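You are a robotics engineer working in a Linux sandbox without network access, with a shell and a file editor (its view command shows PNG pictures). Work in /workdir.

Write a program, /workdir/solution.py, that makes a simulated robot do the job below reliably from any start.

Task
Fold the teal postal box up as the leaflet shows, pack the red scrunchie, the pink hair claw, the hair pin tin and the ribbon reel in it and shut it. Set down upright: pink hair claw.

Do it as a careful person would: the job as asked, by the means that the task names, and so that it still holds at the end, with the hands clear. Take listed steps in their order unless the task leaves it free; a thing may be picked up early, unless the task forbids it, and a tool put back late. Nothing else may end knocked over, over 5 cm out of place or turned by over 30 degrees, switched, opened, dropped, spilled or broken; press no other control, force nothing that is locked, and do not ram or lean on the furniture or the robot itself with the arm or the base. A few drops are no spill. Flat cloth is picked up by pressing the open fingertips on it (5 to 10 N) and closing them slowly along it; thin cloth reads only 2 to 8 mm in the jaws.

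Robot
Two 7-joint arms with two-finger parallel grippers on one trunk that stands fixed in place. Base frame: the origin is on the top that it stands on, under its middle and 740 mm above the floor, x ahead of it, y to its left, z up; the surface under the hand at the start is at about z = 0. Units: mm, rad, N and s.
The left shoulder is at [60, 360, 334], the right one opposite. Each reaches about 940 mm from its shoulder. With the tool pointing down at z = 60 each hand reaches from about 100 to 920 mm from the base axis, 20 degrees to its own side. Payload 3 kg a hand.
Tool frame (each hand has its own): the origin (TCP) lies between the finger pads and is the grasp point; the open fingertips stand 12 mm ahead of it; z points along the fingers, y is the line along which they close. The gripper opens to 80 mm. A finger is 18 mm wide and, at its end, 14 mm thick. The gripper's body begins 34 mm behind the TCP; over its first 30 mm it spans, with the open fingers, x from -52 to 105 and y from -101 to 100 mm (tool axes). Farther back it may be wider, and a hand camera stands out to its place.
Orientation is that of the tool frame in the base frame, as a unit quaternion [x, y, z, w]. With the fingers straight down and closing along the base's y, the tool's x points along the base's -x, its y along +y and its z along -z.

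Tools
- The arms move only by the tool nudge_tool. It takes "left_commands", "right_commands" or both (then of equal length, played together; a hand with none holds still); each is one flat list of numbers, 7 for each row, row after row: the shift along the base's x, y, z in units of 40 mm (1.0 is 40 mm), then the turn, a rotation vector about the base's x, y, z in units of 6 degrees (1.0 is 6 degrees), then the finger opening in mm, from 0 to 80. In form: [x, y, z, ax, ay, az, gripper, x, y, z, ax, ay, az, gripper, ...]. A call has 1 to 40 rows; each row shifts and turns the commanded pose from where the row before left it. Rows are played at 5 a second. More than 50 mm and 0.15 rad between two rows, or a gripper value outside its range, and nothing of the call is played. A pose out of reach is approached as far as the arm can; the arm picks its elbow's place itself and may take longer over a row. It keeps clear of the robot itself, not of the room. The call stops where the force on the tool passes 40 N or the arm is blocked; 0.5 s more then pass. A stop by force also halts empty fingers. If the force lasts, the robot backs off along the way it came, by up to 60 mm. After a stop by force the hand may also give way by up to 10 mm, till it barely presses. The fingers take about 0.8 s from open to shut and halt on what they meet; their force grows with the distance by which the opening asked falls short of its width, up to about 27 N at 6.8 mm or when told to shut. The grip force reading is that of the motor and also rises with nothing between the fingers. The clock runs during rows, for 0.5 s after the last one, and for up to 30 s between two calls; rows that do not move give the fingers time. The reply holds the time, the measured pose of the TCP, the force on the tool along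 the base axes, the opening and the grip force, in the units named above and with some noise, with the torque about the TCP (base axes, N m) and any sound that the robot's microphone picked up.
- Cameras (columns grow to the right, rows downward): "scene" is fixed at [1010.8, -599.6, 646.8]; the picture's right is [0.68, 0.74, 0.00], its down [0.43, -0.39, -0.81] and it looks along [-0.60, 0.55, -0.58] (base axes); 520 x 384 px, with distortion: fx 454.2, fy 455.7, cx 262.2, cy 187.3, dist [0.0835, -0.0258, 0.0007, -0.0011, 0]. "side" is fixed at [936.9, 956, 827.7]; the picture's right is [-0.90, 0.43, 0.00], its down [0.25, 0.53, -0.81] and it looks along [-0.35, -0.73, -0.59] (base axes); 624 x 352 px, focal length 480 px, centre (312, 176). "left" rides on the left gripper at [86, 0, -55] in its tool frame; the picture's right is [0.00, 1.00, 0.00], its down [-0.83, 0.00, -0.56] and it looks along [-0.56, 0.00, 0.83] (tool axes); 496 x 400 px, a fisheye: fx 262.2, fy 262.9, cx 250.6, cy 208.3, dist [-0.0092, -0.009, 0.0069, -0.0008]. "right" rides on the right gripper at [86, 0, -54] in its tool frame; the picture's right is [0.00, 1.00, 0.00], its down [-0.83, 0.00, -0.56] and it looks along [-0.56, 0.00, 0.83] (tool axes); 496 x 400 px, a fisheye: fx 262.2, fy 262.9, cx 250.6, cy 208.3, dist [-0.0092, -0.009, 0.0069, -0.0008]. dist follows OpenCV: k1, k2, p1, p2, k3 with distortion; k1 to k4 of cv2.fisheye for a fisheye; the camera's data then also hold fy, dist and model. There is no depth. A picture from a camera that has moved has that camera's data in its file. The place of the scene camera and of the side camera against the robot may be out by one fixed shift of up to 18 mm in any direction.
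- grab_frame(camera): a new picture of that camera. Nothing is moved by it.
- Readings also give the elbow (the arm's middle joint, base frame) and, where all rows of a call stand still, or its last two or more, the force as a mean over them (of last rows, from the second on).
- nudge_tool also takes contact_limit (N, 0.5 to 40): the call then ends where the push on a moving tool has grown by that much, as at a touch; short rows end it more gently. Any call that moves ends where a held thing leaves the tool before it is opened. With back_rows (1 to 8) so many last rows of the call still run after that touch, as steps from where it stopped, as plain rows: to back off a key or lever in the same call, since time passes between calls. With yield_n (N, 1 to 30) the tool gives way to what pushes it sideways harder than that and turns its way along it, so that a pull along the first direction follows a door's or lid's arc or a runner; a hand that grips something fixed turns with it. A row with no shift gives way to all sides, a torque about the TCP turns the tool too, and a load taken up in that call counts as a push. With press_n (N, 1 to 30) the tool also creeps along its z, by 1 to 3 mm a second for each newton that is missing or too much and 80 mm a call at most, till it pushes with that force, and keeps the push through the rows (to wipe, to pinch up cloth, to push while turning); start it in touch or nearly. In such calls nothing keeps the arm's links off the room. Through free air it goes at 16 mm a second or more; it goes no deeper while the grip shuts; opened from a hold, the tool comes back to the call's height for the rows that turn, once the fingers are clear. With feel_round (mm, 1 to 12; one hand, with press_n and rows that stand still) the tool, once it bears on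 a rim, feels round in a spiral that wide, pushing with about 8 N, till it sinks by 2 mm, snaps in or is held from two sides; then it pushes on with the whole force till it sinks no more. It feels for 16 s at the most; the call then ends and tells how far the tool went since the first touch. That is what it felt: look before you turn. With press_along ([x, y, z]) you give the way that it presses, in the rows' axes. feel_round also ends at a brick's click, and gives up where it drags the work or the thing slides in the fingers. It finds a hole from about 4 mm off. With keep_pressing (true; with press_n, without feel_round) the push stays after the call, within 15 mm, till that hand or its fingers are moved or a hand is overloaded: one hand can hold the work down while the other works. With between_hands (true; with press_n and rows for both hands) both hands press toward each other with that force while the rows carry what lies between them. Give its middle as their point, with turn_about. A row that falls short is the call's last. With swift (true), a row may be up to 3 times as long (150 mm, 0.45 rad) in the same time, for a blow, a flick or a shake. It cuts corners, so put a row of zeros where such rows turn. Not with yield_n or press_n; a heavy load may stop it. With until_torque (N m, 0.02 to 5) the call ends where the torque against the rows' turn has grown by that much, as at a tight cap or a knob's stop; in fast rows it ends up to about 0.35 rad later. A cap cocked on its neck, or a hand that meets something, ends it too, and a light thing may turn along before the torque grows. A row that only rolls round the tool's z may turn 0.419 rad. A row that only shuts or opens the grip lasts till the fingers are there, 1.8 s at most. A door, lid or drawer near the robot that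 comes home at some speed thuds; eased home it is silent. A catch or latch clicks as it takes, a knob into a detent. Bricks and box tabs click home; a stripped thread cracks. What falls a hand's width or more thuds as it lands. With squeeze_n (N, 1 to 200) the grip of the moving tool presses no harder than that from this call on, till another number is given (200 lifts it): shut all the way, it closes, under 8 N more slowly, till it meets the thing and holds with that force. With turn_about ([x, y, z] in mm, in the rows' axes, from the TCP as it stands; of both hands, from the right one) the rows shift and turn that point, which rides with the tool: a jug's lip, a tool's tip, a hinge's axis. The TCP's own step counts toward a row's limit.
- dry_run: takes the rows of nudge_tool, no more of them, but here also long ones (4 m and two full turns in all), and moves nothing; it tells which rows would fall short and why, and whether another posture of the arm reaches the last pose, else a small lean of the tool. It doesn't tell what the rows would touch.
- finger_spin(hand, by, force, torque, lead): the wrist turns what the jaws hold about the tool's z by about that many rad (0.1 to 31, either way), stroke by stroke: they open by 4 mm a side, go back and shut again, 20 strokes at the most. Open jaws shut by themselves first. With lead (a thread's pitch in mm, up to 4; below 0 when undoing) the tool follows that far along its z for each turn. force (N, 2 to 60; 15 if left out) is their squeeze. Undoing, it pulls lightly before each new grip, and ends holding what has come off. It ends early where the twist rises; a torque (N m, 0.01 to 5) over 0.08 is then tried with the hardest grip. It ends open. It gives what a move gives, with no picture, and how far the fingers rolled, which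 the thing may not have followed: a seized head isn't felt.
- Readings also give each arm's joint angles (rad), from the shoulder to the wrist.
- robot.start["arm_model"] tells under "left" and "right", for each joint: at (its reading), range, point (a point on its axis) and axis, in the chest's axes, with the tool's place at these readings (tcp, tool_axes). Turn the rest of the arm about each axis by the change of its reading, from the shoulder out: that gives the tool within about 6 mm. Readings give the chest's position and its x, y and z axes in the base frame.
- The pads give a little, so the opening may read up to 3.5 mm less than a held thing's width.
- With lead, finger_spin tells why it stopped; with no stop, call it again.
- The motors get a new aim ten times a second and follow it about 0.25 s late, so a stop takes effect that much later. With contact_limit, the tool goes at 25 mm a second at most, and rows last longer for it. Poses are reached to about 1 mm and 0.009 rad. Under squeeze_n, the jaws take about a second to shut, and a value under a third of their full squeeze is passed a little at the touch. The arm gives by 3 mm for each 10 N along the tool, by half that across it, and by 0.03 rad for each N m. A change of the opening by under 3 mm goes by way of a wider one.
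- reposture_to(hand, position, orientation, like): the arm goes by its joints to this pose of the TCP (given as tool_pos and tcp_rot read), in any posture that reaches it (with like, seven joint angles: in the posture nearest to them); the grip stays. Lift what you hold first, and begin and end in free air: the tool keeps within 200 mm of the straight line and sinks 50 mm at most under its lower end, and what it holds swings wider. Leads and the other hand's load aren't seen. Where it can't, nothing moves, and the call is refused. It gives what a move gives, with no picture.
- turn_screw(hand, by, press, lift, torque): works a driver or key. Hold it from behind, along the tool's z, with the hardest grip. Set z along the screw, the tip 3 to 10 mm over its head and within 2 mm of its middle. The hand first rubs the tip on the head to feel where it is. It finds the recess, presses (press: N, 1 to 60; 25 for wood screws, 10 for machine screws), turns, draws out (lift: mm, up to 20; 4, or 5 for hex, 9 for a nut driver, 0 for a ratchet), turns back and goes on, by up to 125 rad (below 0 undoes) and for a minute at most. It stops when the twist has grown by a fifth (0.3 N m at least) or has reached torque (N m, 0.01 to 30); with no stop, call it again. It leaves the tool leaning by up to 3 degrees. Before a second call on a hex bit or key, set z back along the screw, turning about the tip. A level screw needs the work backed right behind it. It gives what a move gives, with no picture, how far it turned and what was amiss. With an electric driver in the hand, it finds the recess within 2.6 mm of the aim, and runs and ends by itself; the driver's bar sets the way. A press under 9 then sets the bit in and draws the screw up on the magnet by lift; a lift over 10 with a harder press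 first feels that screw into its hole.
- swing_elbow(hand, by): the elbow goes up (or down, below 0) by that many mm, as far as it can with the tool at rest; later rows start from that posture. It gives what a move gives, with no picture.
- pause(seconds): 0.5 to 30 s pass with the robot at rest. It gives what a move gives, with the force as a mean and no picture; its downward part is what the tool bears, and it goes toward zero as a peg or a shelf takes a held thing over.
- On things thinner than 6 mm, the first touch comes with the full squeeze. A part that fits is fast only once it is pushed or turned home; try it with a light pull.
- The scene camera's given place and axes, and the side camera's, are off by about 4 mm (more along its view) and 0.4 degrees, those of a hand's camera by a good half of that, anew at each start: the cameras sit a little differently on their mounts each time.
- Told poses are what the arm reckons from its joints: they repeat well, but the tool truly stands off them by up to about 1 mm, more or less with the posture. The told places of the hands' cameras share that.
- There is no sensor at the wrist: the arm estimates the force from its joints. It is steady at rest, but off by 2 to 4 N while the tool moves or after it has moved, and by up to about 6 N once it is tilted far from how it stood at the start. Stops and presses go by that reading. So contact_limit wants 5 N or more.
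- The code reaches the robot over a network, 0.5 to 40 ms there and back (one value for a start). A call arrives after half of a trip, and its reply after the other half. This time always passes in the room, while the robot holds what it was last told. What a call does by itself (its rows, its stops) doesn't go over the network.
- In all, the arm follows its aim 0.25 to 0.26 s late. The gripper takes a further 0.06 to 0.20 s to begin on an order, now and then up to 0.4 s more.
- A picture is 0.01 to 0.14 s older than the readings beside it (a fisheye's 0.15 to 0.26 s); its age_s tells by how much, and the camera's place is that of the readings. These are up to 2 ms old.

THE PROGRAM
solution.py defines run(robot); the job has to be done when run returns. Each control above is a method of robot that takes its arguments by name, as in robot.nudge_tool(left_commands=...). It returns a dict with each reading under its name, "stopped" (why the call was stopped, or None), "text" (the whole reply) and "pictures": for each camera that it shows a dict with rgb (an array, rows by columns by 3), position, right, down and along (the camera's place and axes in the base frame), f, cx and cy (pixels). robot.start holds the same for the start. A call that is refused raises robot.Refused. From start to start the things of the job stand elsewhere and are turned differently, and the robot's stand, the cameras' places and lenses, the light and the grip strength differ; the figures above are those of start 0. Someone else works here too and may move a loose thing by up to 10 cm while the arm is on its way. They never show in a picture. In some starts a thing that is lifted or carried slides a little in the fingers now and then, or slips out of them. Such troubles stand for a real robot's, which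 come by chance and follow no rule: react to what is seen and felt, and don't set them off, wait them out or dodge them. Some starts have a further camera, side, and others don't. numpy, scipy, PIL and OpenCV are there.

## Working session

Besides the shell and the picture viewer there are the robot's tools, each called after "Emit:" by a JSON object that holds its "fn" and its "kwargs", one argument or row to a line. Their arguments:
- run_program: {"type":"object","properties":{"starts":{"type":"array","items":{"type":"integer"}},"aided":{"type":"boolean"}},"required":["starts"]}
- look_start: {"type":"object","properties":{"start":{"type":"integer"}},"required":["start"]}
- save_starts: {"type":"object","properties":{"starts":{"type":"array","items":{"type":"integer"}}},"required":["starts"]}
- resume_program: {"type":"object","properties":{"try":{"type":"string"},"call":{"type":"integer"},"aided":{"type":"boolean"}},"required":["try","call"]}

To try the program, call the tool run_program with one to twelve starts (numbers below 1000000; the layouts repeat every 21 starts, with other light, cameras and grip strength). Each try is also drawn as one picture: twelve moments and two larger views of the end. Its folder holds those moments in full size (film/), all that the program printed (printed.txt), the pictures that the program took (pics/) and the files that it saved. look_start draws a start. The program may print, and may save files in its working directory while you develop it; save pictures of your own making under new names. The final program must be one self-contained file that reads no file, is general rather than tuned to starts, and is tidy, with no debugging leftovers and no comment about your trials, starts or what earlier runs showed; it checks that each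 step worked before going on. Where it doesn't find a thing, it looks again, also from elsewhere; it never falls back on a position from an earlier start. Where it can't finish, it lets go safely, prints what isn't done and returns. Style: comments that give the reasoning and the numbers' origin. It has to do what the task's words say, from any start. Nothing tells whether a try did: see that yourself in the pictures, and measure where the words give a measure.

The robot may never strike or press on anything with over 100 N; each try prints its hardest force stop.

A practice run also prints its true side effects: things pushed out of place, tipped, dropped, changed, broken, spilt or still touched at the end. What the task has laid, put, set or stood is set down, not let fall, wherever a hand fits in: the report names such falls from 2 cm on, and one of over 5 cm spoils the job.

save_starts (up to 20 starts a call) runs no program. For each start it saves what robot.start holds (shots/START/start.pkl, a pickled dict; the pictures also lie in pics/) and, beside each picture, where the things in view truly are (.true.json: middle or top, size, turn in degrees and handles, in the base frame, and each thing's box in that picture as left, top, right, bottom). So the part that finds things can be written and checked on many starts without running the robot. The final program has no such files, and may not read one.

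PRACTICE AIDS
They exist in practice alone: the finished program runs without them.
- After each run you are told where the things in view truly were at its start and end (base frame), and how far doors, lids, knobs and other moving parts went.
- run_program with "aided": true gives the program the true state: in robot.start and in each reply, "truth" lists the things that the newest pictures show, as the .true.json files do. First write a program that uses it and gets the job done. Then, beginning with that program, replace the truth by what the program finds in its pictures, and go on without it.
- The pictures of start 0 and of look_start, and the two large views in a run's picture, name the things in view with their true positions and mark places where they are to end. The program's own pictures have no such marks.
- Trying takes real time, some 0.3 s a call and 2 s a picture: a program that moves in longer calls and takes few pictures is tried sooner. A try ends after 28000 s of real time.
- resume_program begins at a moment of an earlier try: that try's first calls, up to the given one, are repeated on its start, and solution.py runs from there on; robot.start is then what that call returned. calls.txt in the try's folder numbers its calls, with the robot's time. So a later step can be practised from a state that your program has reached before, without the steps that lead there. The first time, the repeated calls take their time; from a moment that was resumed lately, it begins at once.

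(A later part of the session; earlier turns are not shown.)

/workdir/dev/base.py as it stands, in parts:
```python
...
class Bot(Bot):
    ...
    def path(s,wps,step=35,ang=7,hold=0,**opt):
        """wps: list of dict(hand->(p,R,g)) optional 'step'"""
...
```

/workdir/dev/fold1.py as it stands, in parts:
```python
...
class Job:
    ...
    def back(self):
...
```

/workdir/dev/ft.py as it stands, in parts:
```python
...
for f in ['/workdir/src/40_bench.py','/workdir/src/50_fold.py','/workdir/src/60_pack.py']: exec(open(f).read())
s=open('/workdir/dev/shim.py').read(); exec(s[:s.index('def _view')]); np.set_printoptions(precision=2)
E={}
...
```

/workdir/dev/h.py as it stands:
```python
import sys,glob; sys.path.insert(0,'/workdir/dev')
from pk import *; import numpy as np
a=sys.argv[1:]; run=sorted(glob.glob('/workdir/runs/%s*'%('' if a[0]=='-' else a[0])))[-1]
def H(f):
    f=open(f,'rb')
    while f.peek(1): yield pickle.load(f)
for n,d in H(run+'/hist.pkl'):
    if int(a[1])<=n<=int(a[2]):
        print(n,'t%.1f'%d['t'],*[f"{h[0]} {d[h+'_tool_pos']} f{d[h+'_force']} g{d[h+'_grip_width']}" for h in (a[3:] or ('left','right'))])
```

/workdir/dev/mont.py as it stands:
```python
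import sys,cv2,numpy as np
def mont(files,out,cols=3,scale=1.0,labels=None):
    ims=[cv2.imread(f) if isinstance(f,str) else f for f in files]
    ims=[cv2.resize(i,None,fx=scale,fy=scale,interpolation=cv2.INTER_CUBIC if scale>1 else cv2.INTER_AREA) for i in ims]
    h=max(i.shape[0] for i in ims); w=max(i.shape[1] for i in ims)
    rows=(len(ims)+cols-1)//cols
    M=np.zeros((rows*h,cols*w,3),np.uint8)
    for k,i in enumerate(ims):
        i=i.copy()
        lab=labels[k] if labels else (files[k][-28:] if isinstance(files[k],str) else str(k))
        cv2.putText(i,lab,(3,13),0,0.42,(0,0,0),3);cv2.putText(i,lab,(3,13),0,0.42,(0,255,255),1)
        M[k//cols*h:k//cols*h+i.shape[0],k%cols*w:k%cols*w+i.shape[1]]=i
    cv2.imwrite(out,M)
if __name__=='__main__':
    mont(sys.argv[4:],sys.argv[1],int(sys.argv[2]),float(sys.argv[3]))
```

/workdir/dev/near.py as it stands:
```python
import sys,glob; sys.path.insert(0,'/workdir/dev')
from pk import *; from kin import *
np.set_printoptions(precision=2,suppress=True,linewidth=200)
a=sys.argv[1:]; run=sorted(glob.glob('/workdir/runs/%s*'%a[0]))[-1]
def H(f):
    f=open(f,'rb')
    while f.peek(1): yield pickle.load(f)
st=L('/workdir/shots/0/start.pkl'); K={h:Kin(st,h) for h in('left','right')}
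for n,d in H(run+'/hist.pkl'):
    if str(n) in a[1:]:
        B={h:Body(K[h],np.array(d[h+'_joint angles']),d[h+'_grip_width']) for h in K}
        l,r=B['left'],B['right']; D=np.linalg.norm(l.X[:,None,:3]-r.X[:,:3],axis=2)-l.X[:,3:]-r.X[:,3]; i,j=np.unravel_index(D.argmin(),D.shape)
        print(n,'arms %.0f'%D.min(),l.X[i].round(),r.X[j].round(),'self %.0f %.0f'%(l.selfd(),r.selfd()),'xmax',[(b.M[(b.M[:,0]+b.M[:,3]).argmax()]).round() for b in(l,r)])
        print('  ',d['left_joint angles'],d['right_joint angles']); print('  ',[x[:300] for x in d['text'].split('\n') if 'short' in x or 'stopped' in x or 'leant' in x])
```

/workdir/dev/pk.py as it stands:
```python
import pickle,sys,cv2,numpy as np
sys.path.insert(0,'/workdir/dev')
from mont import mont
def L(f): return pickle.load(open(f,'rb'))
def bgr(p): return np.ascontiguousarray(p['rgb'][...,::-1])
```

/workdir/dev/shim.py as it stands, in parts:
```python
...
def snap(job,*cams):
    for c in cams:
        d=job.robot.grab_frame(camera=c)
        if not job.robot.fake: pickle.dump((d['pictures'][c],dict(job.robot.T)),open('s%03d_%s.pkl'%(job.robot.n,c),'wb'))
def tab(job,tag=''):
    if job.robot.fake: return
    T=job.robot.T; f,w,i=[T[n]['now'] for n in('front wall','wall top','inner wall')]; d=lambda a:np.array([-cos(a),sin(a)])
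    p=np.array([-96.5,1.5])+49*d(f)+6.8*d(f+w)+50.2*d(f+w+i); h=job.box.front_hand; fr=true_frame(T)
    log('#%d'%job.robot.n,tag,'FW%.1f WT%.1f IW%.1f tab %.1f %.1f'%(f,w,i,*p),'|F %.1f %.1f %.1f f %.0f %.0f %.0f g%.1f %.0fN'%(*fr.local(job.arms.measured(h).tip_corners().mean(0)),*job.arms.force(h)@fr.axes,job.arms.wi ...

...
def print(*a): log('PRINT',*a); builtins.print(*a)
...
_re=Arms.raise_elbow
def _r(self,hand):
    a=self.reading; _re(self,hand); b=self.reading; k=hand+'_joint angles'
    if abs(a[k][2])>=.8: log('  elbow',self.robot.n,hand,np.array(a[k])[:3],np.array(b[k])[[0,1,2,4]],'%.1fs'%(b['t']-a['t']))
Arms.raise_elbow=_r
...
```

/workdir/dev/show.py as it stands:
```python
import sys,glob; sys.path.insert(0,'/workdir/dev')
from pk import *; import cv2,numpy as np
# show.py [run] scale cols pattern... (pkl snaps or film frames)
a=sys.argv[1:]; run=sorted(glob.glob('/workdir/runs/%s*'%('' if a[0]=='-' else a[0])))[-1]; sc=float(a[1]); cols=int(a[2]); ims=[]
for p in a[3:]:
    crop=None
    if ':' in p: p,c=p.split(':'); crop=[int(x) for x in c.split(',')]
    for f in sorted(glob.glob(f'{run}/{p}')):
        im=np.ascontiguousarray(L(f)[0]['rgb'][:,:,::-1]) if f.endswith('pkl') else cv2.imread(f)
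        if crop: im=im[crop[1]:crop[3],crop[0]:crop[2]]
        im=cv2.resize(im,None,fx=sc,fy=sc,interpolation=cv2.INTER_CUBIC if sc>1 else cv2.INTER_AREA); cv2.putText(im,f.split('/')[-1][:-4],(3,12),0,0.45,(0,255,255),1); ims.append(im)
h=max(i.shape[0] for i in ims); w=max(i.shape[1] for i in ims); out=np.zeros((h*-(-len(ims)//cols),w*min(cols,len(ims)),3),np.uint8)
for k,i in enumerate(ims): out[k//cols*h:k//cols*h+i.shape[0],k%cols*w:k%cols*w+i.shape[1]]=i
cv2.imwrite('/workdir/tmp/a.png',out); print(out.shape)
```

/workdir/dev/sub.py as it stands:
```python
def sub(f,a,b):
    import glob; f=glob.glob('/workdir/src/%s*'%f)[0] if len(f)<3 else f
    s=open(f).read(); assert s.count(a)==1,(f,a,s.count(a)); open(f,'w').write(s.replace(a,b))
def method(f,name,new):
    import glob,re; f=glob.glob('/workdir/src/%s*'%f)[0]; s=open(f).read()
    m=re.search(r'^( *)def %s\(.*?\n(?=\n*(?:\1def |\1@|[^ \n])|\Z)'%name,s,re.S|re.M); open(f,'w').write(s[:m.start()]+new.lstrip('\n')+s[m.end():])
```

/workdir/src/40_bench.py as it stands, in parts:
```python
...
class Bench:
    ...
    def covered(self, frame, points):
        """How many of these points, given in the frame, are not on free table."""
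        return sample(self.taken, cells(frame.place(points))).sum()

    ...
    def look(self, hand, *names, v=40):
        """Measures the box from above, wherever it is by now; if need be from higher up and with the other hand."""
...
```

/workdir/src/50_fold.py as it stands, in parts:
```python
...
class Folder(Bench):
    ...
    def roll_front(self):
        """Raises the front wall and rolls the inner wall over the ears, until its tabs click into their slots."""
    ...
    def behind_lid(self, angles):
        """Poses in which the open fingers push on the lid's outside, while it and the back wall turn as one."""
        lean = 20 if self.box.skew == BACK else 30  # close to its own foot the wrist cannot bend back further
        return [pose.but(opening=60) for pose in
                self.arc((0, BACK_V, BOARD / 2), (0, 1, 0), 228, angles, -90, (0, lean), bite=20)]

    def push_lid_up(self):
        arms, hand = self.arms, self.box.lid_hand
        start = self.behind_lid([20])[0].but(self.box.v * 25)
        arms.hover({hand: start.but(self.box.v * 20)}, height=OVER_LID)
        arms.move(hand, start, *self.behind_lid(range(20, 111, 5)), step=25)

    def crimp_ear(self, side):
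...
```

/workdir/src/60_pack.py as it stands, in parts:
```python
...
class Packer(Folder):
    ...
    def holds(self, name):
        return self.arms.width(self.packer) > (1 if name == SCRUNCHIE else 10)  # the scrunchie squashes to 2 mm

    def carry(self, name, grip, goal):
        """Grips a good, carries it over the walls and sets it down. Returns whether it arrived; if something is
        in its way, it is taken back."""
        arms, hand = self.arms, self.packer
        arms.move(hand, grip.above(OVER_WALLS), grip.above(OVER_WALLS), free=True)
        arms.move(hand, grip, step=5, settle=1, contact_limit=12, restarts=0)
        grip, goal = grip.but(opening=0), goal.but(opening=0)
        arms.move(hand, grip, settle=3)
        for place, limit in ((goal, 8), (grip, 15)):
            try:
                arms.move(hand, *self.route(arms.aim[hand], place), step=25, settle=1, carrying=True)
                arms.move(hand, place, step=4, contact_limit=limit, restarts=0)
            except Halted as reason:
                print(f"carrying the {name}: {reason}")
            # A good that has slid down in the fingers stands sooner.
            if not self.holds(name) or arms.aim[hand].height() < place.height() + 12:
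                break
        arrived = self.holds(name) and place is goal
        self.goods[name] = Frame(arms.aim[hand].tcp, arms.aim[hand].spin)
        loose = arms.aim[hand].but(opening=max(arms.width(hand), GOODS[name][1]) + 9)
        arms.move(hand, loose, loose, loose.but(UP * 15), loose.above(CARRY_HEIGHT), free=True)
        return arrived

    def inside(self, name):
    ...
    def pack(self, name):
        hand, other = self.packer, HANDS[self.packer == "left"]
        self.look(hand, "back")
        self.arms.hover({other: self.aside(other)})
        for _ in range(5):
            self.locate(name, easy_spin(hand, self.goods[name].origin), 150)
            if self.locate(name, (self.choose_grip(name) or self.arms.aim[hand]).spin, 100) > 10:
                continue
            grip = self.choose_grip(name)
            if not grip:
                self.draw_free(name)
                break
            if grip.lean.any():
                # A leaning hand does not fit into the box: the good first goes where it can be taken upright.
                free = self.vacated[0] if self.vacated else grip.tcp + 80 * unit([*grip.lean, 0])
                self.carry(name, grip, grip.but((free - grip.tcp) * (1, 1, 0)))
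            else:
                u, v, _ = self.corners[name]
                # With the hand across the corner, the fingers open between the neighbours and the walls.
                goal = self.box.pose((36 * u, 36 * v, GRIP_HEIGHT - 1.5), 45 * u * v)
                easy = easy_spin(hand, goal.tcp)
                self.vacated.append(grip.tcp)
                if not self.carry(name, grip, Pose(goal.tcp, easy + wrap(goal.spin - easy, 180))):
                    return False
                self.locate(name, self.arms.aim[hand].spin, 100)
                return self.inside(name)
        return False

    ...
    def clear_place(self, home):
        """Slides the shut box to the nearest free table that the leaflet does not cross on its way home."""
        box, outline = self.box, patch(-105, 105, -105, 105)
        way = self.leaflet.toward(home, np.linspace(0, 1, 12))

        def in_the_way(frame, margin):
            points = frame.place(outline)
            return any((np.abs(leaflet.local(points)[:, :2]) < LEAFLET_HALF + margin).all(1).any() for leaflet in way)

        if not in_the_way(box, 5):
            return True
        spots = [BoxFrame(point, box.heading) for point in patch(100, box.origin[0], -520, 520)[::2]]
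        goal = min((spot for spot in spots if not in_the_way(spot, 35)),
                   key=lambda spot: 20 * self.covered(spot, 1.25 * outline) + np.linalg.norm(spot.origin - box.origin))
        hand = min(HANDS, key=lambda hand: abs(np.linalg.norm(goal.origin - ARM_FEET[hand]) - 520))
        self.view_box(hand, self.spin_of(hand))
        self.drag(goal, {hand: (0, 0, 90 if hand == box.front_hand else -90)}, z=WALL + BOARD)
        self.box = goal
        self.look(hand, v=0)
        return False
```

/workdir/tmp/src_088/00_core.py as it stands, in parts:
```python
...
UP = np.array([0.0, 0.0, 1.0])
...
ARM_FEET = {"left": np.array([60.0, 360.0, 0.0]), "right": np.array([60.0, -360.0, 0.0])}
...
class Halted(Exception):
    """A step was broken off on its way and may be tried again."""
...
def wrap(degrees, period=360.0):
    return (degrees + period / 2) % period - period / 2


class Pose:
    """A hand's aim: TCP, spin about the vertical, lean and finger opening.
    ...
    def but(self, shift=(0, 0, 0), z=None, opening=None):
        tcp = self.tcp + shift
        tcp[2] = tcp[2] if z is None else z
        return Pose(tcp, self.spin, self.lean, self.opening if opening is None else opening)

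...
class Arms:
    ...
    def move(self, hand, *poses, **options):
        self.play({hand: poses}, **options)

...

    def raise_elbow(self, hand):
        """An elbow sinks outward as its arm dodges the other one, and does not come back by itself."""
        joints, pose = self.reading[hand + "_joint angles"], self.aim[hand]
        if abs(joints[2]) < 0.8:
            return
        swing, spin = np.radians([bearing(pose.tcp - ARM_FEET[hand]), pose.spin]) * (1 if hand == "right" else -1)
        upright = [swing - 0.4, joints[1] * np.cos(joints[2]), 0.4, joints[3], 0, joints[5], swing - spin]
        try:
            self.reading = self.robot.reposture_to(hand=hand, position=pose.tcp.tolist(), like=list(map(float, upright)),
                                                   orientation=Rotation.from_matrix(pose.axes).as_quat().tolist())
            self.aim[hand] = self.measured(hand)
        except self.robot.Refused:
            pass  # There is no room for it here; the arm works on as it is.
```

```bash
cd /workdir && sed -i "s#run=sorted(glob.glob('/workdir/runs/%s\*'%a\[0\]))\[-1\]#run=(glob.glob('/workdir/runs/'+a[0]) or sorted(glob.glob('/workdir/runs/%s*'%a[0])))[-1]#" dev/near.py; sed -i "s#run=sorted(glob.glob('/workdir/runs/%s\*'%('' if a\[0\]=='-' else a\[0\])))\[-1\]#run=(glob.glob('/workdir/runs/'+a[0]) or sorted(glob.glob('/workdir/runs/%s*'%('' if a[0]=='-' else a[0]))))[-1]#" dev/h.py dev/show.py; cat > dev/j.py <<'E'
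import sys,glob; sys.path.insert(0,'/workdir/dev')
from pk import *; import numpy as np
np.set_printoptions(precision=2,suppress=True,linewidth=200)
a=sys.argv[1:]; f=open('/workdir/runs/%s/hist.pkl'%a[0],'rb'); last={}
while f.peek(1):
    n,d=pickle.load(f)
    if int(a[1])<=n<=int(a[2]):
        for h in a[3:] or ('left','right'):
            q=np.array(d[h+'_joint angles'])
            if abs(q-last.get(h,9)).max()>.08: print(n,h[0],np.round(d[h+'_tool_pos']).astype(int),q); last[h]=q
E
python3 dev/j.py 093_start61 335 373 left; grep elbow runs/093_start61/log.txt | tail -8; python3 dev/j.py 093_start6 440 466; python3 dev/near.py 093_start6 466
```

```text
335 l [430 481 400] [ 0.43 -0.67 -0.61  2.4  -0.37  1.33 -0.76]
347 l [472 236 257] [ 0.7  -0.27 -0.41  2.55 -0.14  0.84 -0.38]
349 l [430 482 400] [ 0.43 -0.67 -0.61  2.4  -0.37  1.33 -0.76]
367 l [473 235 256] [ 0.7  -0.27 -0.41  2.55 -0.14  0.84 -0.38]
372 l [453 222 260] [ 1.   -0.52 -0.81  2.76  0.2   0.54 -1.3 ]
373 l [521 -90 204] [ 2.86 -0.62 -2.13  2.13 -0.53  0.3  -0.34]
  elbow 91 right [-0.1 -0.1  0.8] [ 0.3 -0.1  0.4 -0. ] 1.4s
  elbow 210 left [-0.   0.4  0.9] [ 0.7  0.2  0.2 -0.3] 2.0s
  elbow 280 right [-0.5  0.4  1. ] [ 0.1  0.2  0.3 -0.2] 1.9s
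  elbow 380 left [ 1.8 -1.3 -1.3] [-0.6 -0.4  0.9  0.4] 4.6s
  elbow 381 right [-0.3  0.1  0.9] [ 0.2  0.1  0.4 -0.3] 1.6s
441 l [506 303 256] [ 0.42 -0.2  -0.29  2.5  -0.08  0.84 -2.96]
441 r [ 504 -337  258] [ 0.18 -0.21 -0.13  2.51 -0.04  0.84 -2.28]
442 l [486 159 100] [ 0.49  0.25 -0.17  2.47  1.38  0.69 -2.47]
443 l [486 146  48] [ 0.5   0.41 -0.12  2.4   1.5   0.64 -2.57]
444 r [ 485 -327  260] [ 0.17 -0.23 -0.27  2.54  0.58  0.95 -2.02]
445 r [484  -8 203] [ 0.54  0.12  0.12  2.35  0.91  0.51 -1.69]
446 r [485  71  99] [ 0.75  0.47  0.05  2.13  0.74  0.35 -1.45]
447 l [486 129  71] [ 0.45  0.37 -0.1   2.4   1.54  0.76 -2.6 ]
449 l [486 183  70] [ 0.38  0.35 -0.16  2.44  1.46  0.82 -2.64]
451 r [484  78  60] [ 0.79  0.58  0.03  2.08  0.69  0.32 -1.4 ]
454 l [506 303 257] [ 0.16 -0.19 -0.03  2.49 -0.01  0.84 -1.44]
454 r [ 486 -265  264] [ 0.63 -0.22 -0.34  2.48 -0.33  0.96 -1.06]
456 r [485  35 264] [ 0.84  0.25 -0.05  1.9  -0.15  1.14 -0.7 ]
458 l [486 -17 263] [ 0.46  0.23  0.32  1.94 -0.24  1.15 -0.67]
458 r [ 506 -344  257] [ 0.52 -0.22 -0.48  2.5  -0.14  0.84 -1.43]
460 l [495  32 150] [ 0.5   0.28  0.21  2.23 -0.65  0.72 -0.36]
461 l [496  32  72] [ 0.53  0.46  0.15  2.19 -0.79  0.6  -0.22]
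463 l [ 134 -145   63] [ 1.05  0.52  0.44  2.14 -0.66  0.87  0.41]
466 arms 37 [  72. -204.  306.   47.] [  60. -360.  334.   75.] self 307 248 xmax [array([185., 163., 568.,  62.]), array([ 607., -320.,  369.,    0.])]
   [1.042, 0.487, 0.452, 2.155, -0.634, 0.892, 0.393] [0.513, -0.236, -0.473, 2.496, -0.145, 0.864, -1.422]
   ['left hand out of reach, approached as far as the arm can: row 1 (row 1: the arm would meet the other arm; short by 32.0 mm and 0.0 rad)']
```

```bash
cd /workdir && python3 - <<'E'
import sys; sys.path.insert(0,'dev')
from sub import *
sub('60','''        goal = min((spot for spot in spots if not in_the_way(spot, 35)),
                   key=lambda spot: 20 * self.covered(spot, 1.25 * outline) + np.linalg.norm(spot.origin - box.origin))
''','''        goal = min((spot for spot in spots if not in_the_way(spot, 35)), key=cost)
''')
sub('60','''        if not in_the_way(box, 5):
''','''        def cost(spot):
            # Within 330 mm of an arm's foot, the hand that slides the box would come under that arm's shoulder.
            cramped = max(0, *(330 - np.linalg.norm(spot.origin - foot) for foot in ARM_FEET.values()))
            return 20 * self.covered(spot, 1.25 * outline) + np.linalg.norm(spot.origin - box.origin) + cramped

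        if not in_the_way(box, 5):
''')
sub('60','''        self.box = goal
        self.look(hand, v=0)
''','''        self.box, on_top = goal, self.arms.aim[hand]
        self.arms.move(hand, on_top.but(UP * 10), Pose(on_top.tcp + UP * 25, on_top.spin), free=True)
        self.look(hand, v=0)
''')
sub('60','''        arms.move(hand, grip, settle=3)
        for place, limit in ((goal, 8), (grip, 15)):
''','''        arms.move(hand, grip, settle=3)
        if not self.holds(name):
            raise Halted("the fingers closed on nothing")
        for place, limit in ((goal, 8), (grip, 15)):
''')
sub('60','''            try:
                arms.move(hand, *self.route''','''            with suppress(Halted):
                arms.move(hand, *self.route''')
sub('60','''            except Halted as reason:
                print(f"carrying the {name}: {reason}")
''','')
sub('60','''        arrived = self.holds(name) and place is goal
''','''        mishap = "it slipped out" if not self.holds(name) else "its way was blocked" if place is grip else None
''')
sub('60','''        return arrived
''','''        if mishap:
            raise Halted(mishap)
''')
sub('60','''sets it down. Returns whether it arrived; if something is
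        in its way, it is taken back."""''','''sets it down. If something is in its way, it is taken back."""''')
sub('60','''                if not self.carry(name, grip, Pose(goal.tcp, easy + wrap(goal.spin - easy, 180))):
                    return False
''','''                self.carry(name, grip, Pose(goal.tcp, easy + wrap(goal.spin - easy, 180)))
''')
sub('00','def raise_elbow(self, hand):','def raise_elbow(self, hand, beyond=0.8):')
sub('00','''does not come back by itself."""''','''does not come back by itself. The third
        joint tells by how many rad it has."""''')
sub('00','abs(joints[2]) < 0.8','abs(joints[2]) < beyond')
sub('50','''        arms.move(hand, start, *self.behind_lid(range(20, 111, 5)), step=25)
''','''        arms.raise_elbow(hand, 0.55)  # else it would swing right round the shoulder as the arm reaches out
        arms.move(hand, start, *self.behind_lid(range(20, 111, 5)), step=25)
''')
sub('/workdir/dev/shim.py','''def _r(self,hand):
    a=self.reading; _re(self,hand); b=self.reading; k=hand+'_joint angles'
    if abs(a[k][2])>=.8:''','''def _r(self,hand,*x):
    a=self.reading; _re(self,hand,*x); b=self.reading; k=hand+'_joint angles'
    if a is not b:''')
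E
grep -n "" runs/093_start45/calls.txt | sed -n '139,141p' | cut -c1-80; { python3 dev/state 093_start45 139; cat <<'E'
    job.robot.strict=False; snap(job,'scene'); job.angles.update(front=20); a.holding[K]=20
    a.hover=lambda *x,_h=a.hover,**k:_h(*x,**k) if 'height' in k else None; job.glance=lambda *x,**k:None
    job.hold=lambda h,p,f=20,brace=None,_h=job.hold:None if brace else _h(h,p,f)
    def follow(path,_f=job.follow,**k):
        for p in path: _f([p],**k); tab(job,str(p))
    job.follow=follow; job.rock_palm=lambda _r=job.rock_palm:(_r(),tab(job,'rock'))
    job.roll_front(); tab(job,'end')
E
} > tmp/b3; sh dev/mk < tmp/b3
```

```text
139:139 314.6 s nudge_tool
140:140 314.7 s grab_frame
141:141 316.0 s nudge_tool
```

Emit:
{"fn": "resume_program", "kwargs": {
  "try": "093_start45",
  "call": 140,
  "aided": true
}}

```text
start 45: the program ran to its end; ended at 385 s after 50 calls; force stops 0; side effects: none; picture: runs/094_start45/film.png
truly, at the start (base frame, mm): teal postal box middle [458.0, 33.0, 2.0], turned -3.0 degrees; red scrunchie middle [471.0, -222.0, 14.0], its own corners [[495.0, -237.0, 14.0], [489.0, -201.0, 13.0], [445.0, -207.0, 13.0], [449.0, -241.0, 14.0]], 72% lying open; teal postal box inside top [459.0, 35.0, 3.0], turned -3.0 degrees; pink hair claw middle [478.0, -304.0, 19.0], turned 95.0 degrees; hair pin tin middle [388.0, -312.0, 14.0], turned 95.0 degrees; ribbon reel middle [381.0, -231.0, 15.0], turned 95.0 degrees; teal postal box right side middle [574.0, 27.0, 2.0], turned to 0.0 degrees (shut 90.0, open 0.0); teal postal box right front ear middle [567.0, -96.0, 2.0], turned to -0.0 degrees (shut 90.0, open 0.0); teal postal box right back ear middle [581.0, 147.0, 2.0], turned to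 0.0 degrees (shut 90.0, open 0.0); teal postal box front wall middle [452.0, -88.0, 2.0], turned to -0.0 degrees (shut 90.0, open 0.0); order tray middle [429.0, -267.0, 6.0], turned 95.0 degrees; teal postal box back wall middle [465.0, 154.0, 2.0], turned to -0.0 degrees (shut 90.0, open 0.0); teal postal box wall top middle [450.0, -116.0, 2.0], turned to -0.0 degrees (shut 90.0, open 0.0); teal postal box inner wall middle [448.0, -143.0, 2.0], turned to 0.0 degrees (shut 90.0, open 0.0); teal postal box left side middle [342.0, 40.0, 2.0], turned to 0.0 degrees (shut 90.0, open 0.0); teal postal box left front ear middle [336.0, -82.0, 2.0], turned to -0.0 degrees (shut 90.0, open 0.0)
truly, at the end (base frame, mm): teal postal box middle [531.0, 59.0, 2.0], turned -2.0 degrees; red scrunchie middle [471.0, -222.0, 14.0], its own corners [[495.0, -237.0, 14.0], [489.0, -201.0, 13.0], [445.0, -207.0, 13.0], [449.0, -241.0, 14.0]], 72% lying open; teal postal box inside top [531.0, 61.0, 3.0], turned -2.0 degrees; pink hair claw middle [478.0, -304.0, 19.0], turned 95.0 degrees; hair pin tin middle [388.0, -312.0, 14.0], turned 95.0 degrees; ribbon reel middle [381.0, -231.0, 15.0], turned 95.0 degrees; teal postal box right front ear middle [591.0, -36.0, 27.0], turned to 89.6 degrees (shut 90.0, open 0.0); teal postal box wall top middle [528.0, -34.0, 51.0], turned to 85.8 degrees (shut 90.0, open 0.0); teal postal box inner wall middle [528.0, -31.0, 27.0], turned to 93.4 degrees (shut 90.0, open 0.0); teal postal box front wall middle [528.0, -38.0, 26.0], turned to 89.4 degrees (shut 90.0, open 0.0); teal postal box back wall middle [534.0, 180.0, 2.0], turned to 0.1 degrees (shut 90.0, open 0.0); teal postal box lid middle [537.0, 296.0, 2.0], turned to -0.1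 degrees (shut 90.0, open 0.0); teal postal box left back ear middle [469.0, 157.0, 26.0], turned to 83.9 degrees (shut 90.0, open 0.0); teal postal box right back ear middle [598.0, 153.0, 27.0], turned to 85.1 degrees (shut 90.0, open 0.0); teal postal box right side middle [623.0, 56.0, 26.0], turned to 88.9 degrees (shut 90.0, open 0.0); teal postal box left front ear middle [465.0, -33.0, 26.0], turned to 89.6 degrees (shut 90.0, open 0.0)
truly, parts that move: teal postal box right side turns from 90 (shut) to 0 (open) degrees: 0 at the start, 0 to 141.4 on the way, 88.9 at the end; teal postal box right front ear turns from 90 (shut) to 0 (open) degrees: -0 at the start, -14.3 to 147.4 on the way, 89.6 at the end; teal postal box right back ear turns from 90 (shut) to 0 (open) degrees: 0 at the start, -14.2 to 146.4 on the way, 85.1 at the end; teal postal box front wall turns from 90 (shut) to 0 (open) degrees: -0 at the start, -0.1 to 90.9 on the way, 89.4 at the end; teal postal box back wall turns from 90 (shut) to 0 (open) degrees: -0 at the start, -0.7 to 0.4 on the way, 0.1 at the end; teal postal box wall top turns from 90 (shut) to 0 (open) degrees: -0 at the start, -0.4 to 87.3 on the way, 85.8 at the end; teal postal box inner wall turns from 90 (shut) to 0 (open) degrees: 0 at the start, 0 to 126 on the way, 93.4 at the end; teal postal box left side turns from 90 (shut) to 0 (open) degrees: 0 at the start, 0 to 138 on the way, 89.2 at the end
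```

```bash
cd /workdir && sed 's/np.float64//' runs/094*/log.txt | cut -c1-140 | head -70
```

```text
#2 (-221, 1.5, 0, 0) FW0.5 WT5.2 IW18.9 tab -197.9 23.5 |F 48.3 -220.3 1.3 f 2 0 1 g0.0 19N
#3 (-211.5, 3, 0, 0) FW-0.1 WT5.4 IW22.2 tab -196.8 25.2 |F 47.5 -212.0 4.5 f 1 -7 4 g0.0 19N
#4 (-206.5, 14, 0, 0) FW0.2 WT9.8 IW29.4 tab -191.0 34.7 |F 47.6 -206.4 14.0 f 3 -4 2 g0.0 19N
#5 (-198.5, 32, 0, 0) FW6.1 WT11.4 IW31.8 tab -184.4 46.8 |F 46.7 -197.5 31.7 f 1 -3 1 g0.0 19N
#6 (-180, 50, 0, 0) FW13.6 WT16.5 IW41.6 tab -165.8 64.1 |F 46.7 -179.0 49.5 f 1 -4 2 g0.0 19N
#7 (-160, 60, 0, 0) FW22.1 WT19.2 IW51.7 tab -144.4 74.6 |F 46.4 -158.8 60.5 f 0 -4 1 g0.0 19N
#8 (-135, 66, 0, 20) FW35.6 WT21.7 IW68.0 tab -111.0 76.7 |F 46.7 -143.6 65.9 f -0 -3 2 g19.4 0N
#9 (-122, 67, 5, 35) FW46.7 WT20.3 IW70.5 tab -95.8 77.3 |F 46.2 -138.0 66.4 f -2 -1 4 g34.8 0N
#10 (-110, 68, 10, 50) FW57.7 WT19.4 IW69.1 tab -82.5 77.5 |F 46.3 -132.9 64.5 f -2 -2 2 g49.6 0N
#11 (-88, 67, 20, 60) FW78.6 WT16.1 IW60.0 tab -60.2 77.8 |F 46.9 -114.0 58.2 f 0 1 4 g59.7 0N
#12 (-70, 68, 25, 52) FW90.9 WT14.6 IW53.3 tab -47.1 75.2 |F 48.4 -92.4 57.6 f 1 -0 1 g51.3 0N
#13 (-52, 68, 28, 56) FW90.9 WT15.8 IW59.7 tab -45.0 68.8 |F 48.4 -75.6 56.0 f 1 1 3 g56.0 0N
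#14 (-55, 65, 27, 54) FW87.2 WT17.0 IW65.8 tab -47.8 65.8 |F 47.8 -77.3 54.3 f 2 3 4 g54.5 1N
#20 (-54.5, 58, 22, 50) FW87.8 WT18.3 IW73.8 tab -46.3 57.1 |F 47.9 -76.2 49.2 f 3 2 5 g50.5 1N
#21 (-56, 46, 15, 46.5) FW90.4 WT19.0 IW87.0 tab -45.7 42.7 |F 48.3 -76.3 40.8 f 1 2 4 g46.7 0N
#22 (-58, 35, 5, 42.5) FW90.0 WT18.6 IW102.1 tab -51.2 31.3 |F 48.4 -77.5 34.7 f 1 1 2 g42.9 1N
#23 (-63, 24, 0, 37) FW89.6 WT17.5 IW118.0 tab -59.4 21.4 |F 48.2 -79.4 25.8 f 1 0 3 g37.1 0N
  STOP 29 stopped in row 4 (right hand): the held thing left the tool
#31 (-71, 16, 0, 29) FW90.4 WT21.5 IW126.0 tab -66.9 14.3 |F 48.7 -82.6 18.7 f 2 1 7 g29.9 2N
#32 (-79, 14, 0, 21) FW90.4 WT30.3 IW125.4 tab -72.3 10.5 |F 48.7 -85.4 16.8 f 4 5 7 g24.1 10N
#33 (-85.9, 12, 0, 0) FW90.5 WT40.8 IW124.1 tab -78.9 7.0 |F 48.6 -88.7 15.8 f 1 -11 13 g17.7 19N
#34 (-89.10000000000001, 12, 3.5, 0) FW90.6 WT50.1 IW123.6 tab -85.7 4.9 |F 48.9 -91.0 14.9 f 3 -9 12 g11.6 20N
#35 (-89.10000000000001, 12, 7, 0) FW90.5 WT52.0 IW122.5 tab -86.3 4.6 |F 48.9 -90.9 14.8 f 2 -7 11 g11.6 21N
#36 (-89.10000000000001, 12, -1.0, 0) FW90.6 WT57.5 IW121.7 tab -90.0 3.9 |F 48.7 -92.9 13.9 f 4 -11 10 g9.0 24N
#37 (-89.10000000000001, 12, -2, 0) FW90.6 WT58.4 IW120.9 tab -90.1 3.8 |F 48.4 -93.1 13.8 f 4 -11 9 g9.0 25N
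#38 (-93.45, 12, 0, 0) FW90.5 WT58.6 IW120.8 tab -90.1 3.8 |F 48.5 -92.7 13.8 f 7 1 6 g9.0 24N
#42 rock FW90.2 WT67.9 IW112.0 tab -90.1 2.8 |F 51.9 -92.8 8.5 f -1 -5 29 g9.3 9N
#43 rock FW90.2 WT76.4 IW103.9 tab -90.2 1.9 |F 53.1 -92.9 7.6 f 1 -5 28 g9.3 9N
  TXT 44 heard: click, click
#44 rock FW90.1 WT80.9 IW99.5 tab -90.1 1.4 |F 53.3 -92.9 7.1 f 1 -5 31 g9.3 9N
#47 rock FW90.6 WT87.3 IW93.1 tab -90.1 0.6 |F 52.7 -91.9 5.9 f 2 -4 30 g16.5 0N
#50 end FW89.4 WT85.8 IW93.4 tab -89.0 0.9 |F 48.4 -92.3 70.5 f 2 1 0 g30.4 0N
```

```bash
cd /workdir && ls && wc -l src/*.py && cat tmp/body && cat dev/mk && cat dev/odd
```

```text
__pycache__
dev
log.txt
pics
runs
shots
solution.py
src
start0
tmp
  250 src/00_core.py
  113 src/10_model.py
  226 src/20_vision.py
   77 src/30_goods.py
  254 src/40_bench.py
  427 src/50_fold.py
  193 src/60_pack.py
   48 src/80_run.py
 1588 total
    job.robot.strict=False; t0=time.time()
    try:
        for s in plan(job):
            job.insist(*s)
            if job.robot.bad>25: return
    except Unfinished as e: print('FAILED',e)
    snap(job,'scene'); note(job,'end real %d'%(time.time()-t0),True)
cd /workdir; cat src/[0-8]*.py dev/shim.py dev/head.py - > solution.py; python3 -m py_compile solution.py
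cd /workdir/runs; r=${1:--}; [ $r = - ] && r=$(ls | tail -1 | cut -c1-3); for d in $r*; do echo "== $d"; python3 - $d/log.txt <<'P'
import sys,re,collections
C=collections.Counter(); sh=1; er=0
for l in open(sys.argv[1]):
    m=re.match(r'#(\d+) t\d+ (\w+):(\w+) (\S+) box (\S+) (\S+) (\S+)(?: err (\S+) (\S+) \S+)? (.*)',l); g=re.match(r'#(\d+) t\d+ .*?(\w+) \[.*moved (\d+)',l)
    if m and 'BAD' not in l:
        sh=min(sh,float(m[4])); er=max(er,abs(float(m[8] or 0)),abs(float(m[9] or 0)))
        if m[2]=='look': C[m[3]]+=1
    elif g and int(g[3])<15: C[g[2]]+=1
    elif re.search(r'^  elbow|would fall short|  cal |STOP.*as much as was asked|PRINT.*stopped in|lid search (8[68]|90)|click, click',l): pass
    else: print(' ',re.sub(r'out of reach, approached as far as the arm can: |stopped in |the force on the tool passed its |\|F.*','',l.strip())[:150])
N=dict(bring_blank=1,raise_side=2,fold_ears=2,tow=1,fold_wing=2,fold_flap=1,raise_back=1,pack=4,count_goods=1,is_shut=1,reel=3,tin=3,scrunchie=3,claw=3,clear_place=1)
print('  share %.2f err %.1f extra:'%(sh,er),{k:v-N.get(k,0) for k,v in C.items() if v>N.get(k,0)})
P
done
```

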